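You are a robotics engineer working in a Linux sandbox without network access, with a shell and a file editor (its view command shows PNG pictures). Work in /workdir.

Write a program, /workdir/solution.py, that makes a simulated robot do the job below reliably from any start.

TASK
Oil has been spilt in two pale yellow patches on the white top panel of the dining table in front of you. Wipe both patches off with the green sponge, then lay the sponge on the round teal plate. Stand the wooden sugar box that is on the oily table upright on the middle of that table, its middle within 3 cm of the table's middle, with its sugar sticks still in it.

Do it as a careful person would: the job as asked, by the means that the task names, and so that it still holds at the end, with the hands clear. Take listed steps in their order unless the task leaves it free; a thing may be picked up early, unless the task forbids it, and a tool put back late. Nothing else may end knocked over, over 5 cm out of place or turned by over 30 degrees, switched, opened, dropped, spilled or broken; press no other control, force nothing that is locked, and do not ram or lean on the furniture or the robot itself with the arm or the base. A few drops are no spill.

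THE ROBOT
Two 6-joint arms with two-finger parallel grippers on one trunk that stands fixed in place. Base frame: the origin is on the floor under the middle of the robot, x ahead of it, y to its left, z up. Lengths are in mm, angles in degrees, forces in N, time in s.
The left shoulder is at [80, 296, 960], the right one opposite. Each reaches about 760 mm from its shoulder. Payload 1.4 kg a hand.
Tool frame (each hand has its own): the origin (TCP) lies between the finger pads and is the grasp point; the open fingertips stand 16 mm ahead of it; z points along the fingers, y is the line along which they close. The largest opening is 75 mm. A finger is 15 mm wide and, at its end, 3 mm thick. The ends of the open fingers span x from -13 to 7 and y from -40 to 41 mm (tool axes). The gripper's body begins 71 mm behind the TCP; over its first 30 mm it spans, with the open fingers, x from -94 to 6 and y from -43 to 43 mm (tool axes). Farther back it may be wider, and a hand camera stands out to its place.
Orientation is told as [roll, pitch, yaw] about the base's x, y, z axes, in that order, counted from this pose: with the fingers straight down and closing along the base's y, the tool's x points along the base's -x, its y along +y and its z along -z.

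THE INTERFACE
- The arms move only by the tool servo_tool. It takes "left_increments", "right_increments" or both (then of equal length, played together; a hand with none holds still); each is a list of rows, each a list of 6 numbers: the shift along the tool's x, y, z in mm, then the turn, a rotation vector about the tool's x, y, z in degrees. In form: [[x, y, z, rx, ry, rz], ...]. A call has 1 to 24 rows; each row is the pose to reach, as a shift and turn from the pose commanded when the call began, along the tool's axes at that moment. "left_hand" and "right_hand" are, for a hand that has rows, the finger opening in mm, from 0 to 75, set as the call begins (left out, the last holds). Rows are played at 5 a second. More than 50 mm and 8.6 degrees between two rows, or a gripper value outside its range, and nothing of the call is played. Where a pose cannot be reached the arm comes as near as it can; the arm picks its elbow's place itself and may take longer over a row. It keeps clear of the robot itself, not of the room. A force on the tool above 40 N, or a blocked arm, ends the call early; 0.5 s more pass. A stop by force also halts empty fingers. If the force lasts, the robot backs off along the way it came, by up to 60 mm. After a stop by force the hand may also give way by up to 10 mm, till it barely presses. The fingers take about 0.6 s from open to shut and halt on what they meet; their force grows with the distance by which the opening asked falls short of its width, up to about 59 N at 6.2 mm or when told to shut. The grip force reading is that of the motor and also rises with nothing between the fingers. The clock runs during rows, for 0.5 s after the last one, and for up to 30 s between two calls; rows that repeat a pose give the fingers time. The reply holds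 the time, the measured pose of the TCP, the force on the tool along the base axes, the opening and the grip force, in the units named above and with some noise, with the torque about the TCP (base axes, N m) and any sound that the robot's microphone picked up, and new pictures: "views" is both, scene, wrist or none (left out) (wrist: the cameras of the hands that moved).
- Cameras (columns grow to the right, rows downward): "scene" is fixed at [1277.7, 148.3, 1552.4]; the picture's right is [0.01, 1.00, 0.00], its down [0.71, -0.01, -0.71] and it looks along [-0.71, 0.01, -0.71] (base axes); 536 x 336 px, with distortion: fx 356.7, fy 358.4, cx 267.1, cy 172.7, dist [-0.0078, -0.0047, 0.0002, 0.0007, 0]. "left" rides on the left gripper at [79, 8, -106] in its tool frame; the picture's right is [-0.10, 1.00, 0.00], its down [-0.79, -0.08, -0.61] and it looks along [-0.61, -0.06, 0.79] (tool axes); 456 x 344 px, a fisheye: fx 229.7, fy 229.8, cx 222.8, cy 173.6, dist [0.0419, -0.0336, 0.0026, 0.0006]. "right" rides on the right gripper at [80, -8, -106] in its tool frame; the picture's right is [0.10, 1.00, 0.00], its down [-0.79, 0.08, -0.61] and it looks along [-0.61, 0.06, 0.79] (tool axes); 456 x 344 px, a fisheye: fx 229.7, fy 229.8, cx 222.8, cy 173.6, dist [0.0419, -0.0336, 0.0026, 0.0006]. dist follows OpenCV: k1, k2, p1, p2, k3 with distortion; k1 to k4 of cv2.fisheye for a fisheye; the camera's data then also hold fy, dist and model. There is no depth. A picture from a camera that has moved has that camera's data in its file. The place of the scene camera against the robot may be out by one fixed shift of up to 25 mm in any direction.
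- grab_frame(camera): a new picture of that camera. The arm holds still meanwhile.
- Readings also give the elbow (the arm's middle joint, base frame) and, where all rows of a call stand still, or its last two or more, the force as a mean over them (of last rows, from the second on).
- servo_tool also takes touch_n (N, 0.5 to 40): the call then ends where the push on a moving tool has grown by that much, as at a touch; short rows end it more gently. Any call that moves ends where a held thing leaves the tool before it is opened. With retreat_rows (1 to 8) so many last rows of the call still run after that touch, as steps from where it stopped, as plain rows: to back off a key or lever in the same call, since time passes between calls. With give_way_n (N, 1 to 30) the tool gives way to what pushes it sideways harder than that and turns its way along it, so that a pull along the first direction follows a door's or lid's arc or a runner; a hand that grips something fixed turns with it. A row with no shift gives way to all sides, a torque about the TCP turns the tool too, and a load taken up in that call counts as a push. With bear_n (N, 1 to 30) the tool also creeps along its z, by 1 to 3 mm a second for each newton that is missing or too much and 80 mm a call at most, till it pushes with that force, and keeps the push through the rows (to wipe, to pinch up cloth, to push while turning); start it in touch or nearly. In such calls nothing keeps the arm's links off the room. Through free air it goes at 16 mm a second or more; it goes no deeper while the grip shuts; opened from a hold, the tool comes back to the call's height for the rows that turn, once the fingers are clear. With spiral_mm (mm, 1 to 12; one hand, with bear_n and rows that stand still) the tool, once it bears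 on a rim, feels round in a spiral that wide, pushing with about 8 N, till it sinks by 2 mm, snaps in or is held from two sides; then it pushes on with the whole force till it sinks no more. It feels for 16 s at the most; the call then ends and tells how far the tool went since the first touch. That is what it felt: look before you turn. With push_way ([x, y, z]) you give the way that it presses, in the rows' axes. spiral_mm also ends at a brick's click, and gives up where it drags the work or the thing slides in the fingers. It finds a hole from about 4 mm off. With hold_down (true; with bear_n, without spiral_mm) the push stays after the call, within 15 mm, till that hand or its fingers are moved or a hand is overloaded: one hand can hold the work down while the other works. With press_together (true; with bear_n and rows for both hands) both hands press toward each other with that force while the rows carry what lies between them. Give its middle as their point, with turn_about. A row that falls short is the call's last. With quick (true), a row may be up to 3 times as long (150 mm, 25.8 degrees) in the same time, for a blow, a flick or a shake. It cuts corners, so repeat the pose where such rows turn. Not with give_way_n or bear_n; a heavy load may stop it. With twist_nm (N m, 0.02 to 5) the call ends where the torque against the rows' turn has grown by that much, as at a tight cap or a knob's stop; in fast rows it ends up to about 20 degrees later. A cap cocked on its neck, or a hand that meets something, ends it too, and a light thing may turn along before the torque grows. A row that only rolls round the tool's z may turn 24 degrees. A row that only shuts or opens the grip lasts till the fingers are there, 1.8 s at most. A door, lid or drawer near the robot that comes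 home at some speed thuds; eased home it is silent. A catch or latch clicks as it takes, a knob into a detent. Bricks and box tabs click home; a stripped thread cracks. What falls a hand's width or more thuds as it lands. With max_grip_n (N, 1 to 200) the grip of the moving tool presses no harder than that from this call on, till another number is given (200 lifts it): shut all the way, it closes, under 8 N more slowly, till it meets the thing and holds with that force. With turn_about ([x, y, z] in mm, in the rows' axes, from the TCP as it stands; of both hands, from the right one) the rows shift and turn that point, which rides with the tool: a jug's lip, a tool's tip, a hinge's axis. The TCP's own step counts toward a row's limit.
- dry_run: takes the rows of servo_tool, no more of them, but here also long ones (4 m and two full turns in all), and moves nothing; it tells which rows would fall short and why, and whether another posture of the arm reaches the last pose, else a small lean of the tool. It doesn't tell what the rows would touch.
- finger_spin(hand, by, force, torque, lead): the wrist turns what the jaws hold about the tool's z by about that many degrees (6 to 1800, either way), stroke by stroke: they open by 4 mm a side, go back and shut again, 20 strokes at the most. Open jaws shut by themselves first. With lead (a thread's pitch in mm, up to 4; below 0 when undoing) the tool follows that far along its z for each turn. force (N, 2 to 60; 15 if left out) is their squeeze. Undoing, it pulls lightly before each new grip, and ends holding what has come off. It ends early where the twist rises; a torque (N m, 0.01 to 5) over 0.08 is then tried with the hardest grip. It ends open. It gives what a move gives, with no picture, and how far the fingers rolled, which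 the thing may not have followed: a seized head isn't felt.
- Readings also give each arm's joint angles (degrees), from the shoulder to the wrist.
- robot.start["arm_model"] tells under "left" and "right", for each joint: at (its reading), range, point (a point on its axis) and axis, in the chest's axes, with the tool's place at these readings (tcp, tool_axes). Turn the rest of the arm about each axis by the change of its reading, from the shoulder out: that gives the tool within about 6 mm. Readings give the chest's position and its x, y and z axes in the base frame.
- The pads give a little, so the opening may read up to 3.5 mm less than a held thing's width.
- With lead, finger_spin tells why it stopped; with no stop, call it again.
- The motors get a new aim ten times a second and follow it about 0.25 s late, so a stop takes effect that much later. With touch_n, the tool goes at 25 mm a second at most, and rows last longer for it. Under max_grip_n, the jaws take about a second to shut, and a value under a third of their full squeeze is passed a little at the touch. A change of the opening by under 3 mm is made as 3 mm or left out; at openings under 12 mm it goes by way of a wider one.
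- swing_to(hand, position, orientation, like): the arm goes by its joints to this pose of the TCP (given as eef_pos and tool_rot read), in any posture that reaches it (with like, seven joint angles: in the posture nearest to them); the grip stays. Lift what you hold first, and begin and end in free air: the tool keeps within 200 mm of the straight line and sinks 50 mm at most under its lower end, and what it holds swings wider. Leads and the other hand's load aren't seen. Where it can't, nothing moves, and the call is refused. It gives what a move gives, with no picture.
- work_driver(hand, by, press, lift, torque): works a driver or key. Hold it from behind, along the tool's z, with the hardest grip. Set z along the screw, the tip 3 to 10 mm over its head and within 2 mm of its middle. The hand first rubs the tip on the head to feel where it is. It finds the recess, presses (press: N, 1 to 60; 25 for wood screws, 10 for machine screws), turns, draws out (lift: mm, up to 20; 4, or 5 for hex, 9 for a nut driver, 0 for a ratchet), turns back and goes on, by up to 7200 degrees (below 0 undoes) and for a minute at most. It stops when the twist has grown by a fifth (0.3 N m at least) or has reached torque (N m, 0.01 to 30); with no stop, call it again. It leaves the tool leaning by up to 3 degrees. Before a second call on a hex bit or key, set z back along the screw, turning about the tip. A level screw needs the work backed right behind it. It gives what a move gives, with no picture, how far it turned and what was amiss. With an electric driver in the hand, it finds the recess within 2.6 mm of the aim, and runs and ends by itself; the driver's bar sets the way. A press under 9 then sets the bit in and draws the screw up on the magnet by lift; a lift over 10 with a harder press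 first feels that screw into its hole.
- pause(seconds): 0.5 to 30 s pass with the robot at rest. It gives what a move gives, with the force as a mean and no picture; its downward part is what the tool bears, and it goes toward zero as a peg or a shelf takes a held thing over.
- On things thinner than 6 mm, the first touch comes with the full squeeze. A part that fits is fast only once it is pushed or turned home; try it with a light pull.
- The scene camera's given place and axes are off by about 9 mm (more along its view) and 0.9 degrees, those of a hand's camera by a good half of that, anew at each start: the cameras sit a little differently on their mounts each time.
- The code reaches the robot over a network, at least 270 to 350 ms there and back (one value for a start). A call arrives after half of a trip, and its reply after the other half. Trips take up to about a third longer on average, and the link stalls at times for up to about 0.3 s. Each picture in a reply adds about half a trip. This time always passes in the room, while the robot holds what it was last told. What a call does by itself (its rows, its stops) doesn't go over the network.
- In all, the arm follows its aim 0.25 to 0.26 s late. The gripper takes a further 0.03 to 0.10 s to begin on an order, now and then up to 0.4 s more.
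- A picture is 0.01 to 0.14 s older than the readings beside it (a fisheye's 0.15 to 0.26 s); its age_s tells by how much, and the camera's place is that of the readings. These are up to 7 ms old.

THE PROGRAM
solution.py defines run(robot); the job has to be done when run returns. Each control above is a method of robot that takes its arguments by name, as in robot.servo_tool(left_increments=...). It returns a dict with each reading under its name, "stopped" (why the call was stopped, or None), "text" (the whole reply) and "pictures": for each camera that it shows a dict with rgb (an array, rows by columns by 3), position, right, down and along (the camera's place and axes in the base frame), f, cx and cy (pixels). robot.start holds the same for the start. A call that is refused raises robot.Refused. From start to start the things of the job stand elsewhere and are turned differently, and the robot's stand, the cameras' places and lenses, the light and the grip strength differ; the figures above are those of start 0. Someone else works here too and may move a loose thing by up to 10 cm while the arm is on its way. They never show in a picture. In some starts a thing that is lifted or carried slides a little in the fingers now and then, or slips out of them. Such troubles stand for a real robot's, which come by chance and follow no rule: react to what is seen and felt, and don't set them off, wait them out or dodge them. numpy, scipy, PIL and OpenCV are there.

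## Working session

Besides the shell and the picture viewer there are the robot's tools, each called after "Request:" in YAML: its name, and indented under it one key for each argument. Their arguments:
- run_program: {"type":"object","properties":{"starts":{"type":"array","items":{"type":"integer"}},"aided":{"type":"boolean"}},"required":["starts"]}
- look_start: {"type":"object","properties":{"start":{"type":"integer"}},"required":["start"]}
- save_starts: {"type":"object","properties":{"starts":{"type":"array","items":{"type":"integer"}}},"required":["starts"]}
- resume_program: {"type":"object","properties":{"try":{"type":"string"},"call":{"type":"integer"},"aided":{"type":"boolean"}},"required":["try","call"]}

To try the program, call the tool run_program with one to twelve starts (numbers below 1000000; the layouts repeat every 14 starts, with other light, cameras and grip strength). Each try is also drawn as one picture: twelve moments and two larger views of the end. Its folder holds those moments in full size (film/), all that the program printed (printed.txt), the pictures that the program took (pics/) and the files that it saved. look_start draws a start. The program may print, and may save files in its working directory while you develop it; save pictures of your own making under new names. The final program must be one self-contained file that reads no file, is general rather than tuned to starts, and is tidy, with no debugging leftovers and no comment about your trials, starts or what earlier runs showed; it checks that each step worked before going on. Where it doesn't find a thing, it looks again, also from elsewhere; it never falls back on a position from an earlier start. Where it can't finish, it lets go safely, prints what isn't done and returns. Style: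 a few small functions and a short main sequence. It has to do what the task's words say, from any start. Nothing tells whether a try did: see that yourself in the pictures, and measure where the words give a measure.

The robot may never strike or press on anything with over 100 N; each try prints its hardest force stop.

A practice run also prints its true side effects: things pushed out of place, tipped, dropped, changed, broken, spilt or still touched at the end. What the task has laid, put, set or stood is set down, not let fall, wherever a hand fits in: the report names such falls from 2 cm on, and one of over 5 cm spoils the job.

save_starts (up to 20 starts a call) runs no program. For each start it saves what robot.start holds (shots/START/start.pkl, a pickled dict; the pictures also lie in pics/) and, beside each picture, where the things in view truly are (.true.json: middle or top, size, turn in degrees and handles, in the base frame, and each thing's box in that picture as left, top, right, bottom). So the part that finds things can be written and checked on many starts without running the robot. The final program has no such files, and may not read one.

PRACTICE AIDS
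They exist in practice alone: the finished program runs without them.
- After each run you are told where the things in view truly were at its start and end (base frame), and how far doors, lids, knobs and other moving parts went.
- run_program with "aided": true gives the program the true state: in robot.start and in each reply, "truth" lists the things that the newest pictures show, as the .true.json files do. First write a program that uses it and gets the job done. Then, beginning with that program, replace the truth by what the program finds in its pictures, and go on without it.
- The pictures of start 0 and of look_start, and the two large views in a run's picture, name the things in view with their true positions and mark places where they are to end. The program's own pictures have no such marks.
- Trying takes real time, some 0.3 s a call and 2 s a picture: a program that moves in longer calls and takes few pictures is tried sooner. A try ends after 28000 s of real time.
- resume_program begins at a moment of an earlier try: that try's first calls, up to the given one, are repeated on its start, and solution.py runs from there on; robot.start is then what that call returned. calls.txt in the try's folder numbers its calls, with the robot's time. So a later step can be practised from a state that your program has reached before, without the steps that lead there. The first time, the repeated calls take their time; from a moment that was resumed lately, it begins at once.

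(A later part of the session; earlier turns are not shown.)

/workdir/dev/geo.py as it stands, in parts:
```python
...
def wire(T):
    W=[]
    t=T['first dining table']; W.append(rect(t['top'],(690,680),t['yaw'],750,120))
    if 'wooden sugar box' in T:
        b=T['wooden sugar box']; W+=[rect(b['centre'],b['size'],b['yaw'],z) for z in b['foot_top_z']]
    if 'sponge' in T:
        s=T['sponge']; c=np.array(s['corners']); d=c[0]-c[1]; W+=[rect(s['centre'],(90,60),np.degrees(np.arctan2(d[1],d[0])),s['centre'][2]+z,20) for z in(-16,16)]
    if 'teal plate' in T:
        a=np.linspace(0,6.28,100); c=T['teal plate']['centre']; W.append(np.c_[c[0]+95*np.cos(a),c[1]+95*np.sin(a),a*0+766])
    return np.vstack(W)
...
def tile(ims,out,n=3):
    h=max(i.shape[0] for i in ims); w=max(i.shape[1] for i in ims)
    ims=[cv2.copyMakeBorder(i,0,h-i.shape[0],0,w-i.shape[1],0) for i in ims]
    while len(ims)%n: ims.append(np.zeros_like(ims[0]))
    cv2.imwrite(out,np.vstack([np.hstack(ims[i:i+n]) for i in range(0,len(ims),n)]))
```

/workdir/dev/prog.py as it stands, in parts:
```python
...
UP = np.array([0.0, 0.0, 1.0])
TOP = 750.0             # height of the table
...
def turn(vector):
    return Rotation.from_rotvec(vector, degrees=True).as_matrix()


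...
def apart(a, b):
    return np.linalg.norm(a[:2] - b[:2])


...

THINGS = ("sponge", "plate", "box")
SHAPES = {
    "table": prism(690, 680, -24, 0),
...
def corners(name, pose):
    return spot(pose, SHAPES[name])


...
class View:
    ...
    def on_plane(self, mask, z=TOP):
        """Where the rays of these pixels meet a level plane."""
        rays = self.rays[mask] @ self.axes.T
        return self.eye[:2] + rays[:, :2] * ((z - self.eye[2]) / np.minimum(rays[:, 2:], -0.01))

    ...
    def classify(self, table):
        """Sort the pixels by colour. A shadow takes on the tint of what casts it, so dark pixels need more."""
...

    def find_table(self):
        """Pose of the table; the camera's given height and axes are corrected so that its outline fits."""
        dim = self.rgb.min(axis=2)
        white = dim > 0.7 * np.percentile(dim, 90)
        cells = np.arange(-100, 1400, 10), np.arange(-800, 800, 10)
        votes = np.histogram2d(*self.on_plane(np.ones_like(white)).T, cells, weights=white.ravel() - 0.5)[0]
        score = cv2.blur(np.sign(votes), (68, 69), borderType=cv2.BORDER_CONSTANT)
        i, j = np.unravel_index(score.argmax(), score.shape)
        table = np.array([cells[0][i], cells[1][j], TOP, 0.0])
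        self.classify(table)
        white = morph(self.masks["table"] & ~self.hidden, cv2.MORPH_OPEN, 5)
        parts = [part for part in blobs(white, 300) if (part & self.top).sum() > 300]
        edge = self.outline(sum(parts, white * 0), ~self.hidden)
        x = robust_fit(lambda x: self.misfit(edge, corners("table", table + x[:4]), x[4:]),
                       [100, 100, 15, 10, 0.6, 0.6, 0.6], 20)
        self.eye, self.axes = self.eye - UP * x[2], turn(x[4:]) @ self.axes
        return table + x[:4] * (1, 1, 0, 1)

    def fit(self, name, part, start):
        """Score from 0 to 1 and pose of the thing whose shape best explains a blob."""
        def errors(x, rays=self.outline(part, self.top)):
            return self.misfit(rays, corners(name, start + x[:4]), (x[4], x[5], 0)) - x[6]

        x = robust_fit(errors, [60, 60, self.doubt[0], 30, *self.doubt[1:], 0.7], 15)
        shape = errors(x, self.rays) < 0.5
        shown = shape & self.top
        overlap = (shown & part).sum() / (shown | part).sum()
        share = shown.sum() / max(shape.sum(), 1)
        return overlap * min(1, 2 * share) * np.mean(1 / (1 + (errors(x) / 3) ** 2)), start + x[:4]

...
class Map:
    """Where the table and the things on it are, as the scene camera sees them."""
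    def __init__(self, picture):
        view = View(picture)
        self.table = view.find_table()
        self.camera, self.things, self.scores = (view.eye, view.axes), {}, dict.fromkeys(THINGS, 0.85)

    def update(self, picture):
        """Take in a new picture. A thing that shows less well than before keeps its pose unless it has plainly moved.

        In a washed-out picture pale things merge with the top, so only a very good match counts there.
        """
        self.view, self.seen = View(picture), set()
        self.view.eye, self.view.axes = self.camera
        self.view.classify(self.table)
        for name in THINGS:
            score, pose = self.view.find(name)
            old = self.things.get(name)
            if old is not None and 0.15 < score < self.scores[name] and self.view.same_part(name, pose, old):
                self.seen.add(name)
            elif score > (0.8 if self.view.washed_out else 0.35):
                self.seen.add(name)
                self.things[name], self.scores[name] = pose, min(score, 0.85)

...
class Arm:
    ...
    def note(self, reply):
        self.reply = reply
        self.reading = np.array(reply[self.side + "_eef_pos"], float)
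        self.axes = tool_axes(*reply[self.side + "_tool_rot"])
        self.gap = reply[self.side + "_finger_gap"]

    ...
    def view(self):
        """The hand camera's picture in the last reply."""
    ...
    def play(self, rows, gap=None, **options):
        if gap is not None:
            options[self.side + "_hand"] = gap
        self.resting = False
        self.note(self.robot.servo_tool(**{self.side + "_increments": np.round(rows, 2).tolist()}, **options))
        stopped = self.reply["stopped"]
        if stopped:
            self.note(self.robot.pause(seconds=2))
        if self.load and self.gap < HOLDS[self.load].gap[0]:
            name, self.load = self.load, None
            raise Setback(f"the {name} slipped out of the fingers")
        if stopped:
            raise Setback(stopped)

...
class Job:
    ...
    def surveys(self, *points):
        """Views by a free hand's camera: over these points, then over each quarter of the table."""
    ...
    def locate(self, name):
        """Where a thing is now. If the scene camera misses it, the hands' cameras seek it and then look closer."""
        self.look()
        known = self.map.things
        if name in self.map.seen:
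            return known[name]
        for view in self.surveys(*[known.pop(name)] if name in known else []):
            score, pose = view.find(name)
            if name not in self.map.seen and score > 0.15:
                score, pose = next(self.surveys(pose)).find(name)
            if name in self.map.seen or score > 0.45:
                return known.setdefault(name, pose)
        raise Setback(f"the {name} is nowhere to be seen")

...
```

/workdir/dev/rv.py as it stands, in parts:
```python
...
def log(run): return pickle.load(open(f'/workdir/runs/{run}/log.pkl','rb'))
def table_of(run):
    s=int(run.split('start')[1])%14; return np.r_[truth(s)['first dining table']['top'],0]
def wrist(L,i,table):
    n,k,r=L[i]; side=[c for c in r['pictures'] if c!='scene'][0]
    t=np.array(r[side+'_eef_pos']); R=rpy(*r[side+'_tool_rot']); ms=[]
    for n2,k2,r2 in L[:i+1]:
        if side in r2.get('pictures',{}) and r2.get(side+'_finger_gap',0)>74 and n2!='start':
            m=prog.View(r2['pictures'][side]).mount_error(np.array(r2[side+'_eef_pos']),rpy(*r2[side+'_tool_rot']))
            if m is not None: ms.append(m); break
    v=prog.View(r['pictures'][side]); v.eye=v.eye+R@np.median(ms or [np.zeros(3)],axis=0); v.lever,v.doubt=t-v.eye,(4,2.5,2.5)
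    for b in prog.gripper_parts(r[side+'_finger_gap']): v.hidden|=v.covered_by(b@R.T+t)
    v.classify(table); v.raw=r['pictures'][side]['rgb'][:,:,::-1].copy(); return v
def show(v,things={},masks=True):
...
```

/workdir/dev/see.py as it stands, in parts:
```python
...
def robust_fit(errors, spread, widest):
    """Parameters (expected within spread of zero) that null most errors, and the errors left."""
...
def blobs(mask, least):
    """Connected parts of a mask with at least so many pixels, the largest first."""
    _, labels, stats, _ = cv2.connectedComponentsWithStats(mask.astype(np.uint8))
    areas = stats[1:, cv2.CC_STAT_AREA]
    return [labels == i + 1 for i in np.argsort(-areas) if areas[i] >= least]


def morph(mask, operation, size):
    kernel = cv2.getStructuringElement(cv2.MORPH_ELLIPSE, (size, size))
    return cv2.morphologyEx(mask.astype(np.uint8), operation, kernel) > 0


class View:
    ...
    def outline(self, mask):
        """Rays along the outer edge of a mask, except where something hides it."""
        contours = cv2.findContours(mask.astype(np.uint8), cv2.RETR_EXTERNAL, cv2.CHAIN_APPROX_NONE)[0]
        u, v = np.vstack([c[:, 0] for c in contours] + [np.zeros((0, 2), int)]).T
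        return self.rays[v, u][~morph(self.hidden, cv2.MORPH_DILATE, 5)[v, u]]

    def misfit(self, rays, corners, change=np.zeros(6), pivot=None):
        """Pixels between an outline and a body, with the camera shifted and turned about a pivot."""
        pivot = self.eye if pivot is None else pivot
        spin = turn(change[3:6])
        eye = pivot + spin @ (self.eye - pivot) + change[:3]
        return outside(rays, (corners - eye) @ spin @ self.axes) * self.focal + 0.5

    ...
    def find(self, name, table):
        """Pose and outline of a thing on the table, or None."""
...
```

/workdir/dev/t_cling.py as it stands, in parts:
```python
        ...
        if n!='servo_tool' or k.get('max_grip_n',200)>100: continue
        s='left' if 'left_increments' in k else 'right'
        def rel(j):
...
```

```bash
cd /workdir; grep -E "^##|wrist |offset|scene  |oil " runs/040_start330/printed.txt | cut -c1-150 | head -120
```

```text
## oil_gone
    [1] scene  sponge [ 453 -106   -1] 0.96 plate [404 214   2] 0.53 box [682 336   8] 0.17 table [610.2  83.9  -0.3] WASHED
## locate plate
    [2] scene  sponge [ 453 -106    0] 0.96 plate [405 215  -1] 0.52 box [683 337  -1] 0.17 table [610.2  83.9  -0.3] WASHED
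    [5] scene  sponge [ 453 -106    0] 0.96 plate [406 214  -2] 0.48 box [676 335   8] 0.18 table [610.2  83.9  -0.3] WASHED
    [5] wrist sponge [ 446.3 -104.8  751.3   -0.5] score 0.96
    offset right [-7.   1.2  1.3] clip 0.04
    [6] wrist plate [381.3 235.1 750.4   1.2] score 0.86
    [8] scene  sponge [ 453 -106    0] 0.96 plate [404 214  -3] 0.50 box [654 333   6] 0.18 table [610.2  83.9  -0.3] WASHED
    [8] wrist sponge [449.7 -92.2 750.7   1.2] score 0.96
    offset left [-3.8 13.9  0.7] clip 0.0
    [9] wrist plate [376.8 223.  756.2  -0.2] score 0.86
## locate -> [376.84226549 223.04975291 756.2391489   -0.2179826 ]
## locate box
    [10] scene  sponge [ 453 -106   -1] 0.96 plate [404 214   2] 0.52 box [684 229  -1] 0.29 table [610.2  83.9  -0.3] WASHED
    [12] scene  sponge [ 453 -106   -1] 0.97 plate [406 214  -1] 0.50 box [688 337   7] 0.18 table [610.2  83.9  -0.3] WASHED
    [12] wrist sponge [ 453.4 -106.9  751.1   -0.8] score 0.97
    offset right [-6.9  0.2  2.4] clip 0.0
    [13] wrist box [638.8 220.3 750.    0.9] score 0.89
    [15] scene  sponge [ 453 -106    0] 0.96 plate [405 217   0] 0.50 box [681 228   0] 0.32 table [610.2  83.9  -0.3] WASHED
    [15] wrist sponge [ 461.8 -101.2  750.7   -0.6] score 0.97
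    offset left [ 4.7 18.7  1.5] clip 0.0
    [16] wrist box [657.6 225.5 748.9   1.6] score 0.96
## locate -> [657.56375596 225.51678805 748.8930649    1.56996254]
    [18] scene  sponge [ 453 -106    0] 0.96 plate [406 213  -1] 0.48 box [654 350 -62] 0.17 table [610.2  83.9  -0.3] WASHED
    [18] wrist sponge [ 452.4 -106.4  751.1   -0.9] score 0.97
    offset right [-7.9 -0.1  3.5] clip 0.16
    oil wrist [array([446.,  10.]), array([590., -37.])]
## oil_gone -> False
## wipe_oil
## locate sponge
    [20] scene  sponge [ 453 -106   -1] 0.96 plate [405 214   0] 0.50 box [680 335   9] 0.18 table [610.2  83.9  -0.3] WASHED
## locate -> [ 453.35837911 -105.98395442  750.           -0.5902943 ]
    [22] scene  sponge [ 453 -106    0] 0.96 plate [406 212  -1] 0.49 box [682 336   8] 0.18 table [610.2  83.9  -0.3] WASHED
    [22] wrist sponge [ 454.  -106.5  750.8   -0.8] score 0.97
    offset right [-7.3 -0.6  4.4] clip 0.01
    [25] scene  sponge [ 453 -106    0] 0.96 plate [406 211  -1] 0.19 box [654 333   6] 0.19 table [610.2  83.9  -0.3] WASHED
    [25] wrist sponge [ 455.8 -101.4  748.8   -0.4] score 0.93
    offset right [-4.9  4.1  3.2] clip 0.15
    [32] scene  sponge [ 458 -105    3] 0.64 plate [405 213   2] 0.36 box [680 228   0] 0.31 table [610.2  83.9  -0.3] WASHED
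## wipe
    [54] scene  sponge [570 -28  24] 0.61 plate [410 206  -2] 0.29 box [675 228   2] 0.34 table [610.2  83.9  -0.3] WASHED
## wipe
## oil_gone
    [78] scene  sponge [ 446 -116   26] 0.64 plate [407 214   1] 0.37 box [686 340  -4] 0.18 table [610.2  83.9  -0.3] WASHED
    [78] wrist box [654.9 226.  748.7   1.2] score 0.96
    offset left [ 2.  19.2  1.3] clip 0.0
    oil wrist []
## oil_gone -> True
## sponge_laid
## sponge_laid -> False
## lay_sponge
## locate plate
    [80] scene  sponge [ 447 -116   26] 0.64 plate [405 214   2] 0.50 box [654 347 -61] 0.18 table [610.2  83.9  -0.3] WASHED
    [82] scene  sponge [ 446 -116   26] 0.63 plate [404 215   0] 0.53 box [653 332   6] 0.19 table [610.2  83.9  -0.3] WASHED
    [82] wrist box [660.9 230.1 749.7   4.4] score 0.98
    offset left [ 5.4 23.8  2.1] clip 0.0
    [83] wrist plate [366.5 212.3 754.7   2.2] score 0.80
    [85] scene  sponge [ 447 -116   26] 0.63 plate [405 215  -1] 0.53 box [688 337   0] 0.16 table [610.2  83.9  -0.3] WASHED
    [85] wrist box [655.4 226.3 749.7   4.5] score 0.97
    offset left [ 3.2 24.6  3. ] clip 0.0
    [86] wrist plate [370.1 213.9 755.5   1.4] score 0.83
## locate -> [370.10510345 213.85723046 755.45084028   1.44137891]
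    [91] scene  sponge [361 239  60] 0.81 plate [407 213  -1] 0.52 box [678 300 100] 0.26 table [610.2  83.9  -0.3] WASHED
## put_down
## release
    [96] scene  sponge [369 222  62] 0.95 plate [407 214  -3] 0.54 box [648 335   9] 0.17 table [610.2  83.9  -0.3] WASHED
    offset right [-4.9  4.1  3.2] clip 0.02
## sponge_laid
## locate plate
    [99] scene  sponge [368 222  62] 0.95 plate [406 212   0] 0.51 box [667 358 -74] 0.20 table [610.2  83.9  -0.3] WASHED
    [101] scene  sponge [368 222  61] 0.95 plate [405 215   0] 0.50 box [686 337   7] 0.18 table [610.2  83.9  -0.3] WASHED
    [101] wrist box [659.5 225.4 749.7   4. ] score 0.98
    [101] wrist sponge [360.  197.1 754.2  64.7] score 0.97
    offset left [ 0.1 12.2  5.5] clip 0.04
    [102] wrist plate [374.3 227.4 754.2  -1.4] score 0.90
    [104] scene  sponge [368 222  63] 0.95 plate [403 213  -2] 0.53 box [682 336   7] 0.18 table [610.2  83.9  -0.3] WASHED
    [104] wrist box [660.8 238.1 749.7   4.2] score 0.98
    [104] wrist sponge [363.4 208.3 753.   64.8] score 0.96
    offset left [-0.9 11.8  7.4] clip 0.0
    [105] wrist plate [374.6 227.1 752.7   0.7] score 0.87
## locate -> [374.61788845 227.05093105 752.65295127   0.6716465 ]
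## locate sponge
    [106] scene  sponge [368 222  61] 0.95 plate [405 212  -1] 0.51 box [655 348 -62] 0.16 table [610.2  83.9  -0.3] WASHED
## locate -> [368.37998961 221.852229   750.          61.24794497]
## sponge_laid -> True
## box_centred
## locate box
    [107] scene  sponge [368 222  61] 0.95 plate [406 212   0] 0.50 box [655 334   4] 0.17 table [610.2  83.9  -0.3] WASHED
## locate -> [657.56375596 225.51678805 748.8930649    1.56996254]
## box_centred -> False
## centre_box
    [109] scene  sponge [368 222  62] 0.95 plate [404 217   0] 0.49 box [679 234  -5] 0.34 table [610.2  83.9  -0.3] WASHED
    [109] wrist box [661.8 233.5 744.3   1.3] score 0.95
    offset left [ 3.3 19.9  2.8] clip 0.0
    [111] scene  sponge [368 221  61] 0.95 plate [403 215  -2] 0.52 box [680 236  -8] 0.35 table [610.2  83.9  -0.3] WASHED
    [111] wrist box [662.5 224.4 744.7  -1.9] score 0.75
    offset left [ 8.2 18.7 -1.4] clip 0.31
## put_down
## release
    [130] scene  sponge [369 222  63] 0.95 plate [393 219  -1] 0.47 box [619 101   4] 0.78 table [610.2  83.9  -0.3] WASHED
    offset left [ 8.2 18.7 -1.4] clip 0.02
## box_centred
## locate box
    [133] scene  sponge [369 222  62] 0.95 plate [395 214   2] 0.35 box [629  96  -5] 0.42 table [610.2  83.9  -0.3] WASHED
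    [135] scene  sponge [368 222  61] 0.94 plate [395 214   4] 0.33 box [631  92  -4] 0.39 table [610.2  83.9  -0.3] WASHED
    [135] wrist sponge [374.4 216.5 749.9  62.6] score 0.92
    offset right [ 1.  -1.   3.1] clip 0.0
    [136] wrist box [623.7 111.3 748.8   0.8] score 0.95
    [138] scene  sponge [368 222  61] 0.95 plate [390 218   1] 0.37 box [626  97  -2] 0.58 table [610.2  83.9  -0.3] WASHED
    [138] wrist sponge None score 0.00
    offset left [ 8.2 18.7 -1.4] clip 0.0
    [139] wrist box [608.1  85.9 748.8   0.6] score 0.94
## locate -> [608.12923398  85.91943787 748.8203637    0.61339129]
## box_centred -> True
## sponge_laid
## locate plate
    [140] scene  sponge [368 222  61] 0.94 plate [399 209  -1] 0.32 box [628  95  -4] 0.42 table [610.2  83.9  -0.3] WASHED
    [142] scene  sponge [368 222  60] 0.94 plate [396 214   3] 0.30 box [631  95  -4] 0.42 table [610.2  83.9  -0.3] WASHED
    [142] wrist sponge [354.6 203.7 754.5  64.3] score 0.96
```

```bash
cd /workdir/dev; export OMP_NUM_THREADS=1 OPENBLAS_NUM_THREADS=1; cp z.png z_resid040.png; grep "scene  " ../runs/040_start328/printed.txt | head -12 | cut -c1-140; cat > t_sc.py <<'E'
from rv import *
import sys
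ims=[]
for a in sys.argv[1:]:
    run,i=a.split(':'); L=log(run); m=prog.Map(L[1][2]['pictures']['scene']); P=L[int(i)][2]['pictures']['scene']; m.update(P)
    v=m.view; ys,xs=np.nonzero(v.top); sl=np.s_[max(0,ys.min()-5):ys.max()+5,max(0,xs.min()-5):xs.max()+5]
    things={k:v.find(k)[1] for k in prog.THINGS}
    for im in (P['rgb'][:,:,::-1],show(v,things)):
        im=im[sl]; f=min(800/im.shape[1],480/im.shape[0]); ims.append(cv2.resize(im,None,fx=f,fy=f,interpolation=cv2.INTER_CUBIC))
tile(ims,'z.png',2)
E
python3 t_sc.py 040_start328:1 040_start328:130 040_start330:1
```

```text
    [1] scene  sponge [ 399 -195    0] 0.96 plate [313 168  -6] 0.53 box [537 145   0] 0.90 table [554.7  -2.9   0. ] 
    [2] scene  sponge [ 399 -195    0] 0.97 plate [312 168  -8] 0.54 box [537 144   1] 0.90 table [554.7  -2.9   0. ] 
    [5] scene  sponge [ 399 -195    0] 0.97 plate [269 159  -1] 0.54 box [538 144  -1] 0.73 table [554.7  -2.9   0. ] 
    [7] scene  sponge [ 399 -195    0] 0.96 plate [312 170   2] 0.51 box [563 177  92] 0.41 table [554.7  -2.9   0. ] 
    [13] scene  sponge [ 399 -195    2] 0.73 plate [314 169  -7] 0.54 box [535 146   1] 0.44 table [554.7  -2.9   0. ] 
    [34] scene  sponge [528 -98  18] 0.80 plate [316 168   2] 0.27 box [512 177  87] 0.58 table [554.7  -2.9   0. ] 
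    [57] scene  sponge [ 396 -195   16] 0.74 plate [313 169   2] 0.52 box [539 147  -2] 0.45 table [554.7  -2.9   0. ] 
    [59] scene  sponge [ 396 -195   16] 0.75 plate [313 169   1] 0.52 box [539 148  -2] 0.45 table [554.7  -2.9   0. ] 
    [64] scene  sponge [327 194  63] 0.96 plate [311 170   3] 0.72 box [538 145  -1] 0.94 table [554.7  -2.9   0. ] 
    [69] scene  sponge [324 164  63] 0.93 plate [312 169  -6] 0.65 box [537 145  -1] 0.94 table [554.7  -2.9   0. ] 
    [72] scene  sponge [320 165  69] 0.85 plate [308 171  -4] 0.50 box None 0.00 table [554.7  -2.9   0. ] 
    [73] scene  sponge [320 165  69] 0.85 plate [308 172  -3] 0.47 box None 0.00 table [554.7  -2.9   0. ] 
```

View /workdir/dev/z.png

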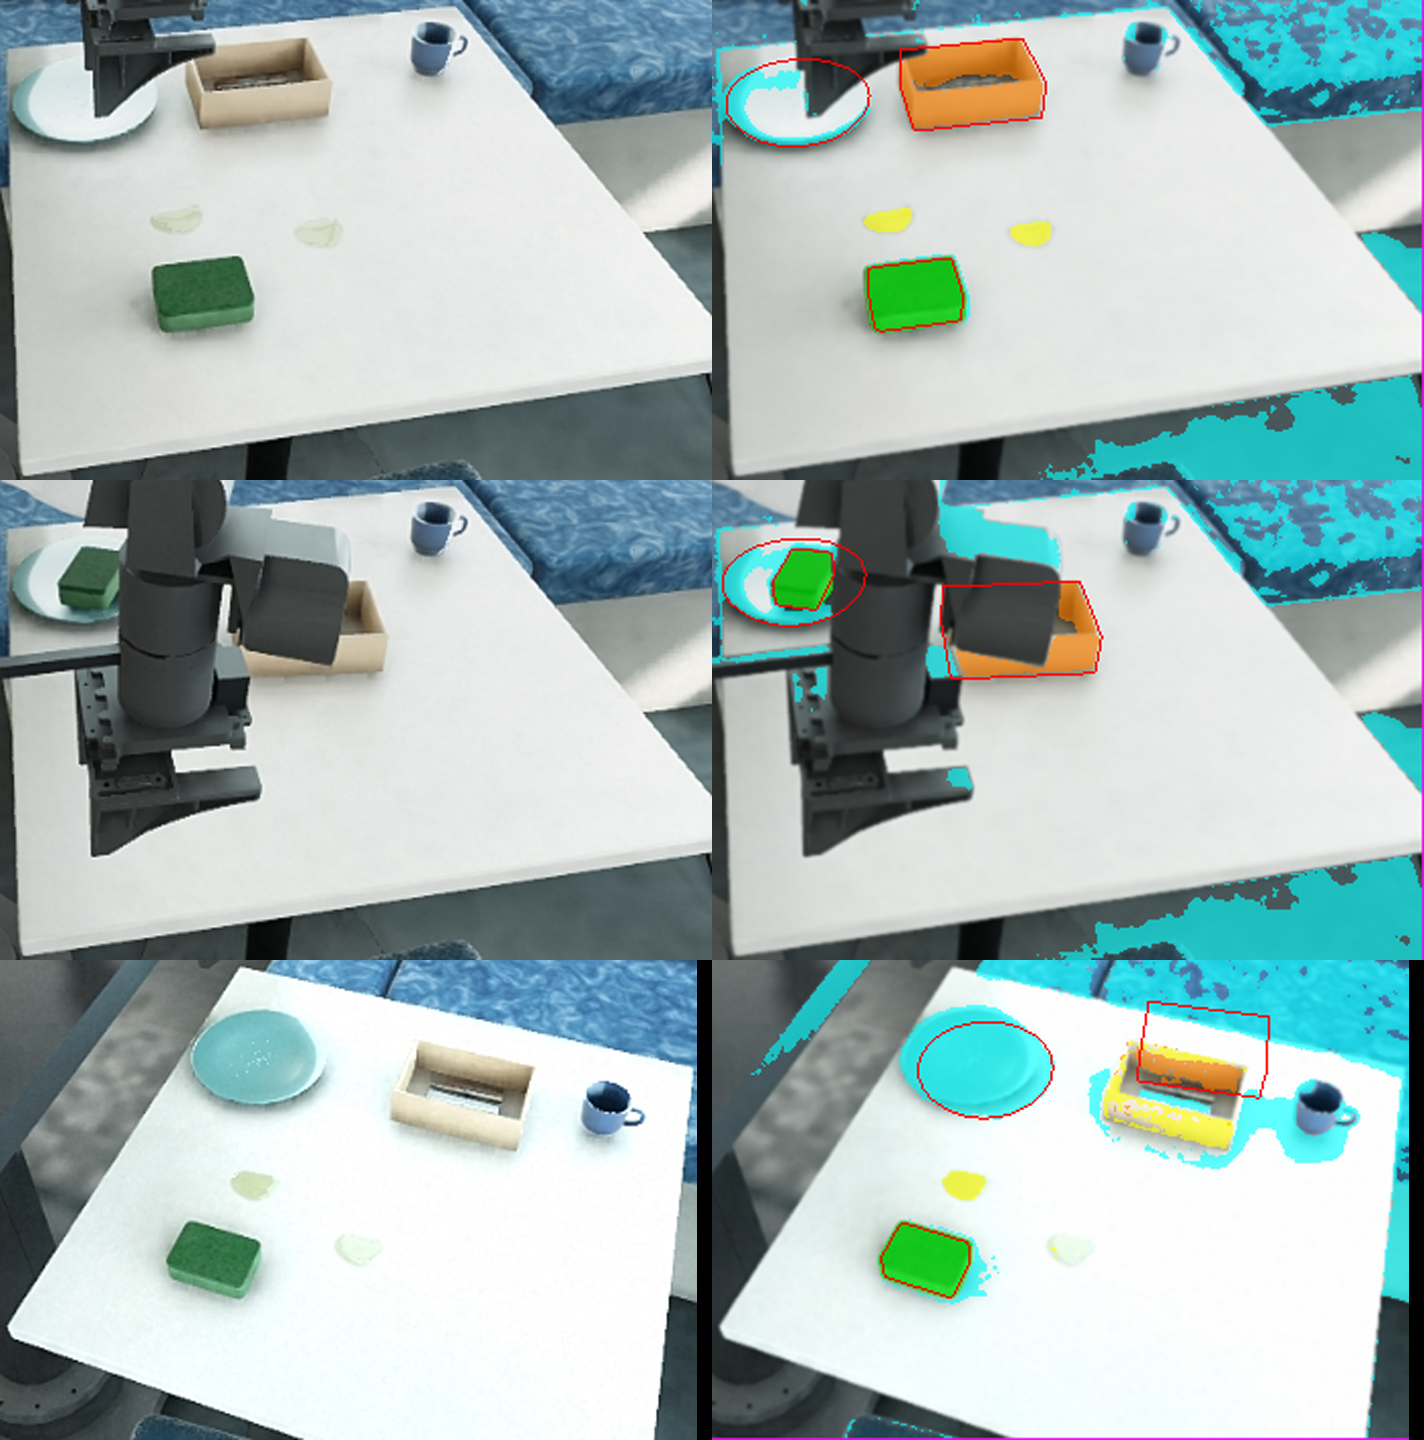

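```bash
cd /workdir/dev; export OMP_NUM_THREADS=1 OPENBLAS_NUM_THREADS=1; cat > t_tie2.py <<'E'
from rv import *
import sys
ims=[]
for a in sys.argv[1:]:
    run,i=a.split(':'); L=log(run); tb=table_of(run); v=wrist(L,int(i),tb)
    white = prog.morph(v.masks["table"] & ~v.hidden, cv2.MORPH_OPEN, 5)
    parts = [part for part in prog.blobs(white, 300) if (part & v.top).sum() > 300]
    m=sum(parts, white*0)>0
    edge = v.outline(m, ~v.hidden)
    f=lambda x: v.misfit(edge, prog.corners("table", tb + x[:4]), x[4:])
    x = prog.robust_fit(f, [15,15,8,0.01,3,3,3], 20)
    im=v.raw.copy(); e=m&~prog.morph(m,cv2.MORPH_ERODE,3)&prog.morph(~v.hidden,cv2.MORPH_ERODE,5); im[e]=(0,255,0)
    for xx,c in ((x*0,(255,0,0)),(x,(0,0,255))):
        s=v.misfit(v.rays,prog.corners("table", tb + xx[:4]), xx[4:])<0.5; im[s&~prog.morph(s,cv2.MORPH_ERODE,3)]=c
    cv2.putText(im,a,(5,335),0,0.5,(0,0,255),1); ims.append(cv2.resize(im,None,fx=1.4,fy=1.4))
tile(ims,'z.png',3)
E
python3 t_tie2.py 037_start300:59 037_start301:64 037_start306:80 037_start307:61 034_start209:61 040_start330:138 036_start216:81 036_start208:143 036_start213:18
```

```text
Traceback (most recent call last):
  File "/workdir/dev/t_tie2.py", line 5, in <module>
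    run,i=a.split(':'); L=log(run); tb=table_of(run); v=wrist(L,int(i),tb)
                          ~~~^^^^^
  File "/workdir/dev/rv.py", line 4, in log
    def log(run): return pickle.load(open(f'/workdir/runs/{run}/log.pkl','rb'))
                                     ~~~~^^^^^^^^^^^^^^^^^^^^^^^^^^^^^^^^^^^^^
FileNotFoundError: [Errno 2] No such file or directory: '/workdir/runs/036_start216/log.pkl'
```

View /workdir/dev/z.png

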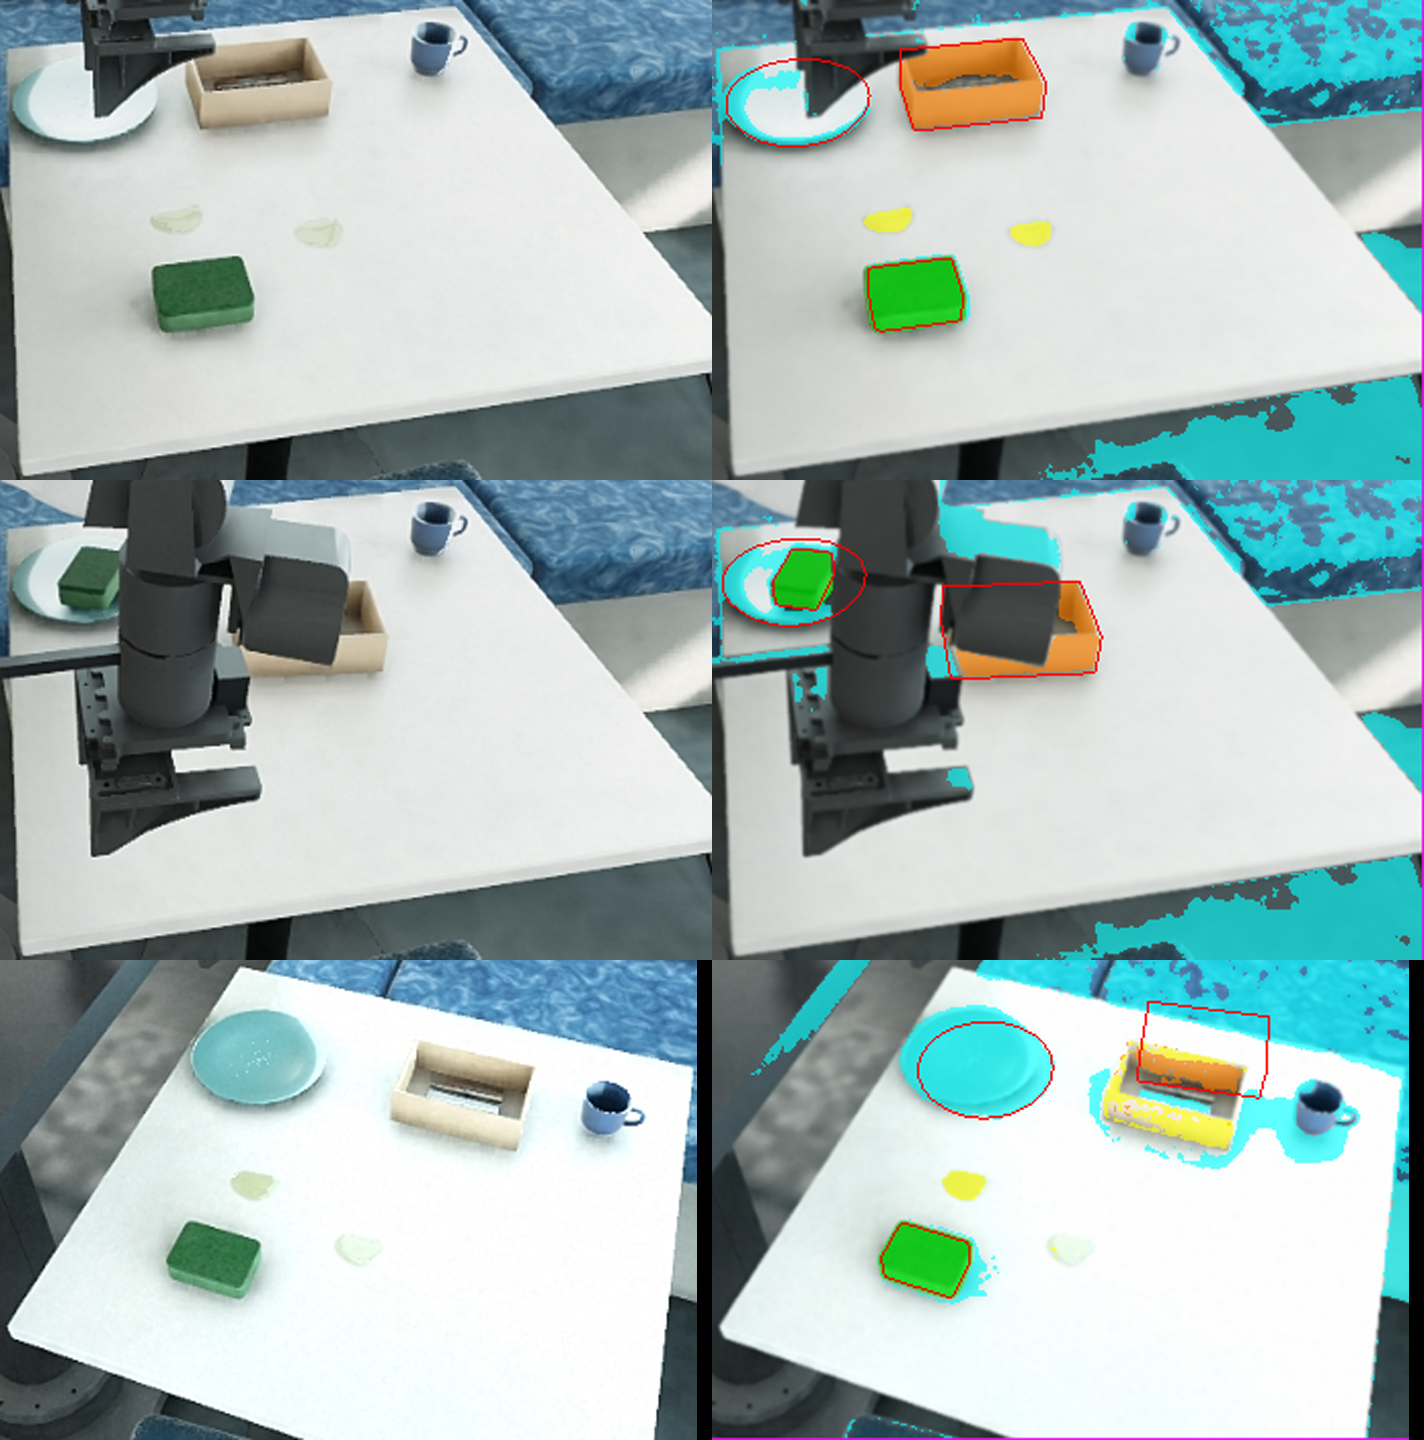

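```bash
cd /workdir/dev; export OMP_NUM_THREADS=1 OPENBLAS_NUM_THREADS=1; ls ../runs/*/log.pkl | wc -l; ls ../runs/03[46]*/log.pkl | cut -d/ -f3 | tr '\n' ' '; ls ../shots | wc -l; ls ../shots/200 ../shots/200/pics; df -h /workdir | tail -1; python3 t_tie2.py 037_start300:59 037_start301:64 037_start306:80 037_start307:61 034_start209:61 040_start330:138 040_start330:15 040_start330:85 040_start330:135
```

```text
108
034_start140 034_start151 034_start209 034_start218 034_start224 034_start292 036_start202 036_start213 036_start217 036_start221 036_start224 162
../shots/200:
pics
start.pkl

../shots/200/pics:
000_left.json
000_left.png
000_left.true.json
000_right.json
000_right.png
000_right.true.json
000_scene.json
000_scene.png
000_scene.true.json
/dev/vda        252G  3.9G   78G   5% /
```

View /workdir/dev/z.png

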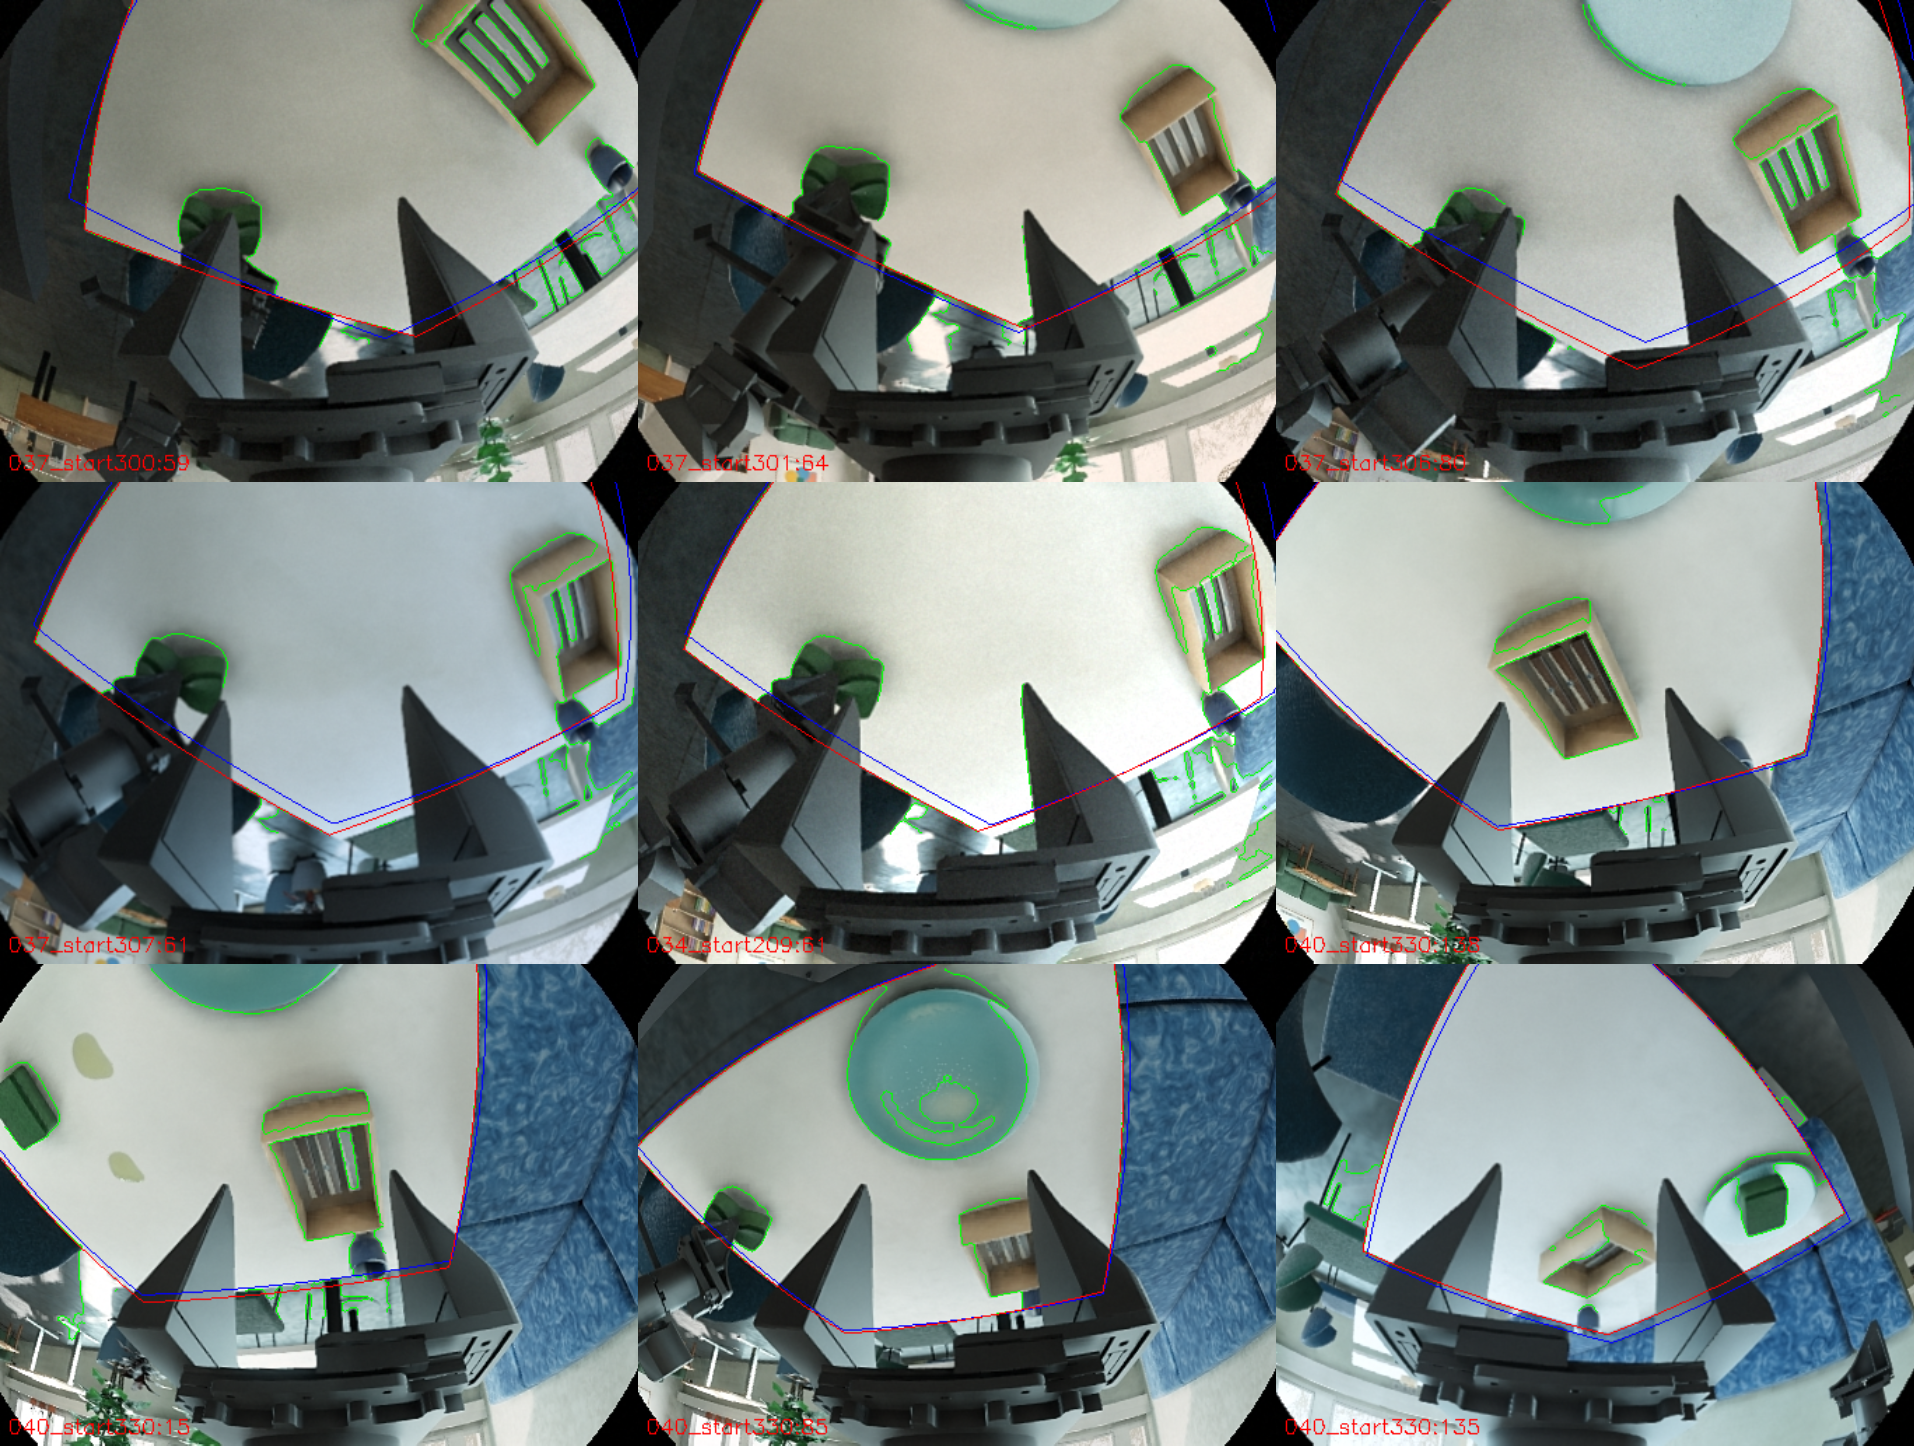

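```bash
cd /workdir; cp dev/prog.py dev/prog_v5.py; python3 - <<'E'
p='dev/prog.py'; s=open(p).read()
old=s[s.index('    def find_table(self):'):s.index('    def fit(self, name, part, start):')]
new='''    def guess_table(self):
        """Rough pose of the table: where a square of its size covers the most white."""
        dim = self.rgb.min(axis=2)
        white = dim > 0.7 * np.percentile(dim, 90)
        cells = np.arange(-100, 1400, 10), np.arange(-800, 800, 10)
        votes = np.histogram2d(*self.on_plane(np.ones_like(white)).T, cells, weights=white.ravel() - 0.5)[0]
        score = cv2.blur(np.sign(votes), (68, 69), borderType=cv2.BORDER_CONSTANT)
        i, j = np.unravel_index(score.argmax(), score.shape)
        return np.array([cells[0][i], cells[1][j], TOP, 0.0])

    def fit_table(self, guess, spread, tilt):
        """Pose of the table near a guess; the camera's height and axes are corrected so that its outline fits."""
        self.classify(guess)
        white = morph(self.masks["table"] & ~self.hidden, cv2.MORPH_OPEN, 5)
        parts = [part for part in blobs(white, 300) if (part & self.top).sum() > 300]
        edge = self.outline(sum(parts, white * 0), ~self.hidden)
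        x = robust_fit(lambda x: self.misfit(edge, corners("table", guess + x[:4]), x[4:]), [*spread, *[tilt] * 3], 20)
        pivot, self.lever, self.axes = self.eye + self.lever, turn(x[4:]) @ self.lever, turn(x[4:]) @ self.axes
        self.eye = pivot - self.lever - UP * x[2]
        return guess + x[:4] * (1, 1, 0, 1)

    def tie_to(self, table):
        """Correct a hand camera's place by the outline of the table, whose pose is known."""
        shown = self.fit_table(table, (20, 20, 8, 0.01), 3)
        self.eye, self.doubt = self.eye + (table - shown)[:3], (2, 1, 1)
        self.classify(table)

'''
s=s.replace(old,new)
s=s.replace('''        self.table = view.find_table()
''','''        self.table = view.fit_table(view.guess_table(), (100, 100, 15, 10), 0.6)
''')
s=s.replace('''THINGS = ("sponge", "plate", "box")
''','''THINGS = {"sponge": 0.35, "plate": 0.35, "box": 0.7}  # with the least score of a match in the scene picture
''')
s=s.replace('''        for name in THINGS:
            score, pose = self.view.find(name)
''','''        for name, least in THINGS.items():
            score, pose = self.view.find(name)
''')
s=s.replace("elif score > (0.8 if self.view.washed_out else 0.35):","elif score > (0.8 if self.view.washed_out else least):")
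s=s.replace('''                score, pose = next(self.surveys(pose)).find(name)
''','''                closer = next(self.surveys(pose))
                closer.tie_to(self.map.table)
                score, pose = closer.find(name)
''')
open(p,'w').write(s)
E
awk 'length>120' dev/prog.py; cd dev; export OMP_NUM_THREADS=1 OPENBLAS_NUM_THREADS=1; cat > t_tie3.py <<'E'
from rv import *
import sys,os,copy
NM={'teal plate':'plate','wooden sugar box':'box'}
res=[]
for run in sys.argv[1:]:
    run=run.rstrip('/').split('/')[-1]
    if not os.path.exists(f'/workdir/runs/{run}/log.pkl'): continue
    L=log(run); tb=table_of(run); done=set()
    for i,(n,k,r) in enumerate(L):
        if n!='servo_tool' or k.get('views')!='both': continue
        s='left' if 'left_increments' in k else 'right'; p=np.array(r[s+'_eef_pos'])
        if p[2]<935: continue
        T={NM[t['name']]:np.array(t['centre']) for t in r['truth'] if t['name'] in NM}
        for nm in T:
            d=prog.apart(T[nm],p)
            if d>(125 if nm=='plate' else 150): continue
            key=(nm,s,int(T[nm][0]//30),int(T[nm][1]//30))
            if key in done: continue
            done.add(key)
            v=wrist(L,i,tb); e=[]
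            v.eye=v.eye+np.r_[np.random.RandomState(i).uniform(-20,20,2),0]
            v.tie_to(tb)
            for doubt in ((4,2.5,2.5),(2,1,1),(0,0,0)):
                v.doubt=doubt; sc,q=v.find(nm); e.append(99 if q is None else prog.apart(q,T[nm]))
            print(run,i,s[0],nm,int(d),np.round(e),round(sc,2)); res.append((nm,*e))
for nm in ('plate','box'):
    a=np.array([r[1:] for r in res if r[0]==nm]); print(nm,len(a),np.percentile(a,[50,90,100],axis=0).round(1).tolist())
E
python3 t_tie3.py ../runs/03[4679]* ../runs/040*
```

```text
034_start151 8 l plate 44 [2. 2. 1.] 0.98
034_start224 103 l plate 51 [3. 2. 2.] 0.93
036_start202 8 l plate 9 [20. 20. 22.] 0.81
036_start202 18 l box 92 [6. 4. 3.] 0.94
036_start213 8 l plate 84 [13. 11.  8.] 0.97
036_start217 8 l plate 59 [11.  8.  4.] 0.91
036_start217 151 l box 113 [1. 1. 2.] 0.96
036_start221 117 l plate 119 [6. 5. 4.] 0.73
036_start224 8 l plate 48 [2. 2. 0.] 0.94
037_start311 66 l plate 107 [11.  6.  4.] 0.94
039_start313 64 l plate 52 [18. 11.  3.] 0.65
040_start325 64 l plate 96 [10.  5.  2.] 0.95
040_start328 76 l plate 116 [5. 3. 2.] 0.98
040_start328 76 l box 116 [8. 6. 4.] 0.94
040_start330 8 l plate 37 [7. 5. 4.] 0.82
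040_start330 138 l box 140 [3. 2. 2.] 0.94
plate 12 [[8.8, 5.1, 3.1], [17.9, 11.4, 7.9], [19.9, 20.1, 21.7]]
box 4 [[4.7, 3.0, 2.5], [7.3, 5.1, 3.7], [7.8, 5.7, 4.1]]
```

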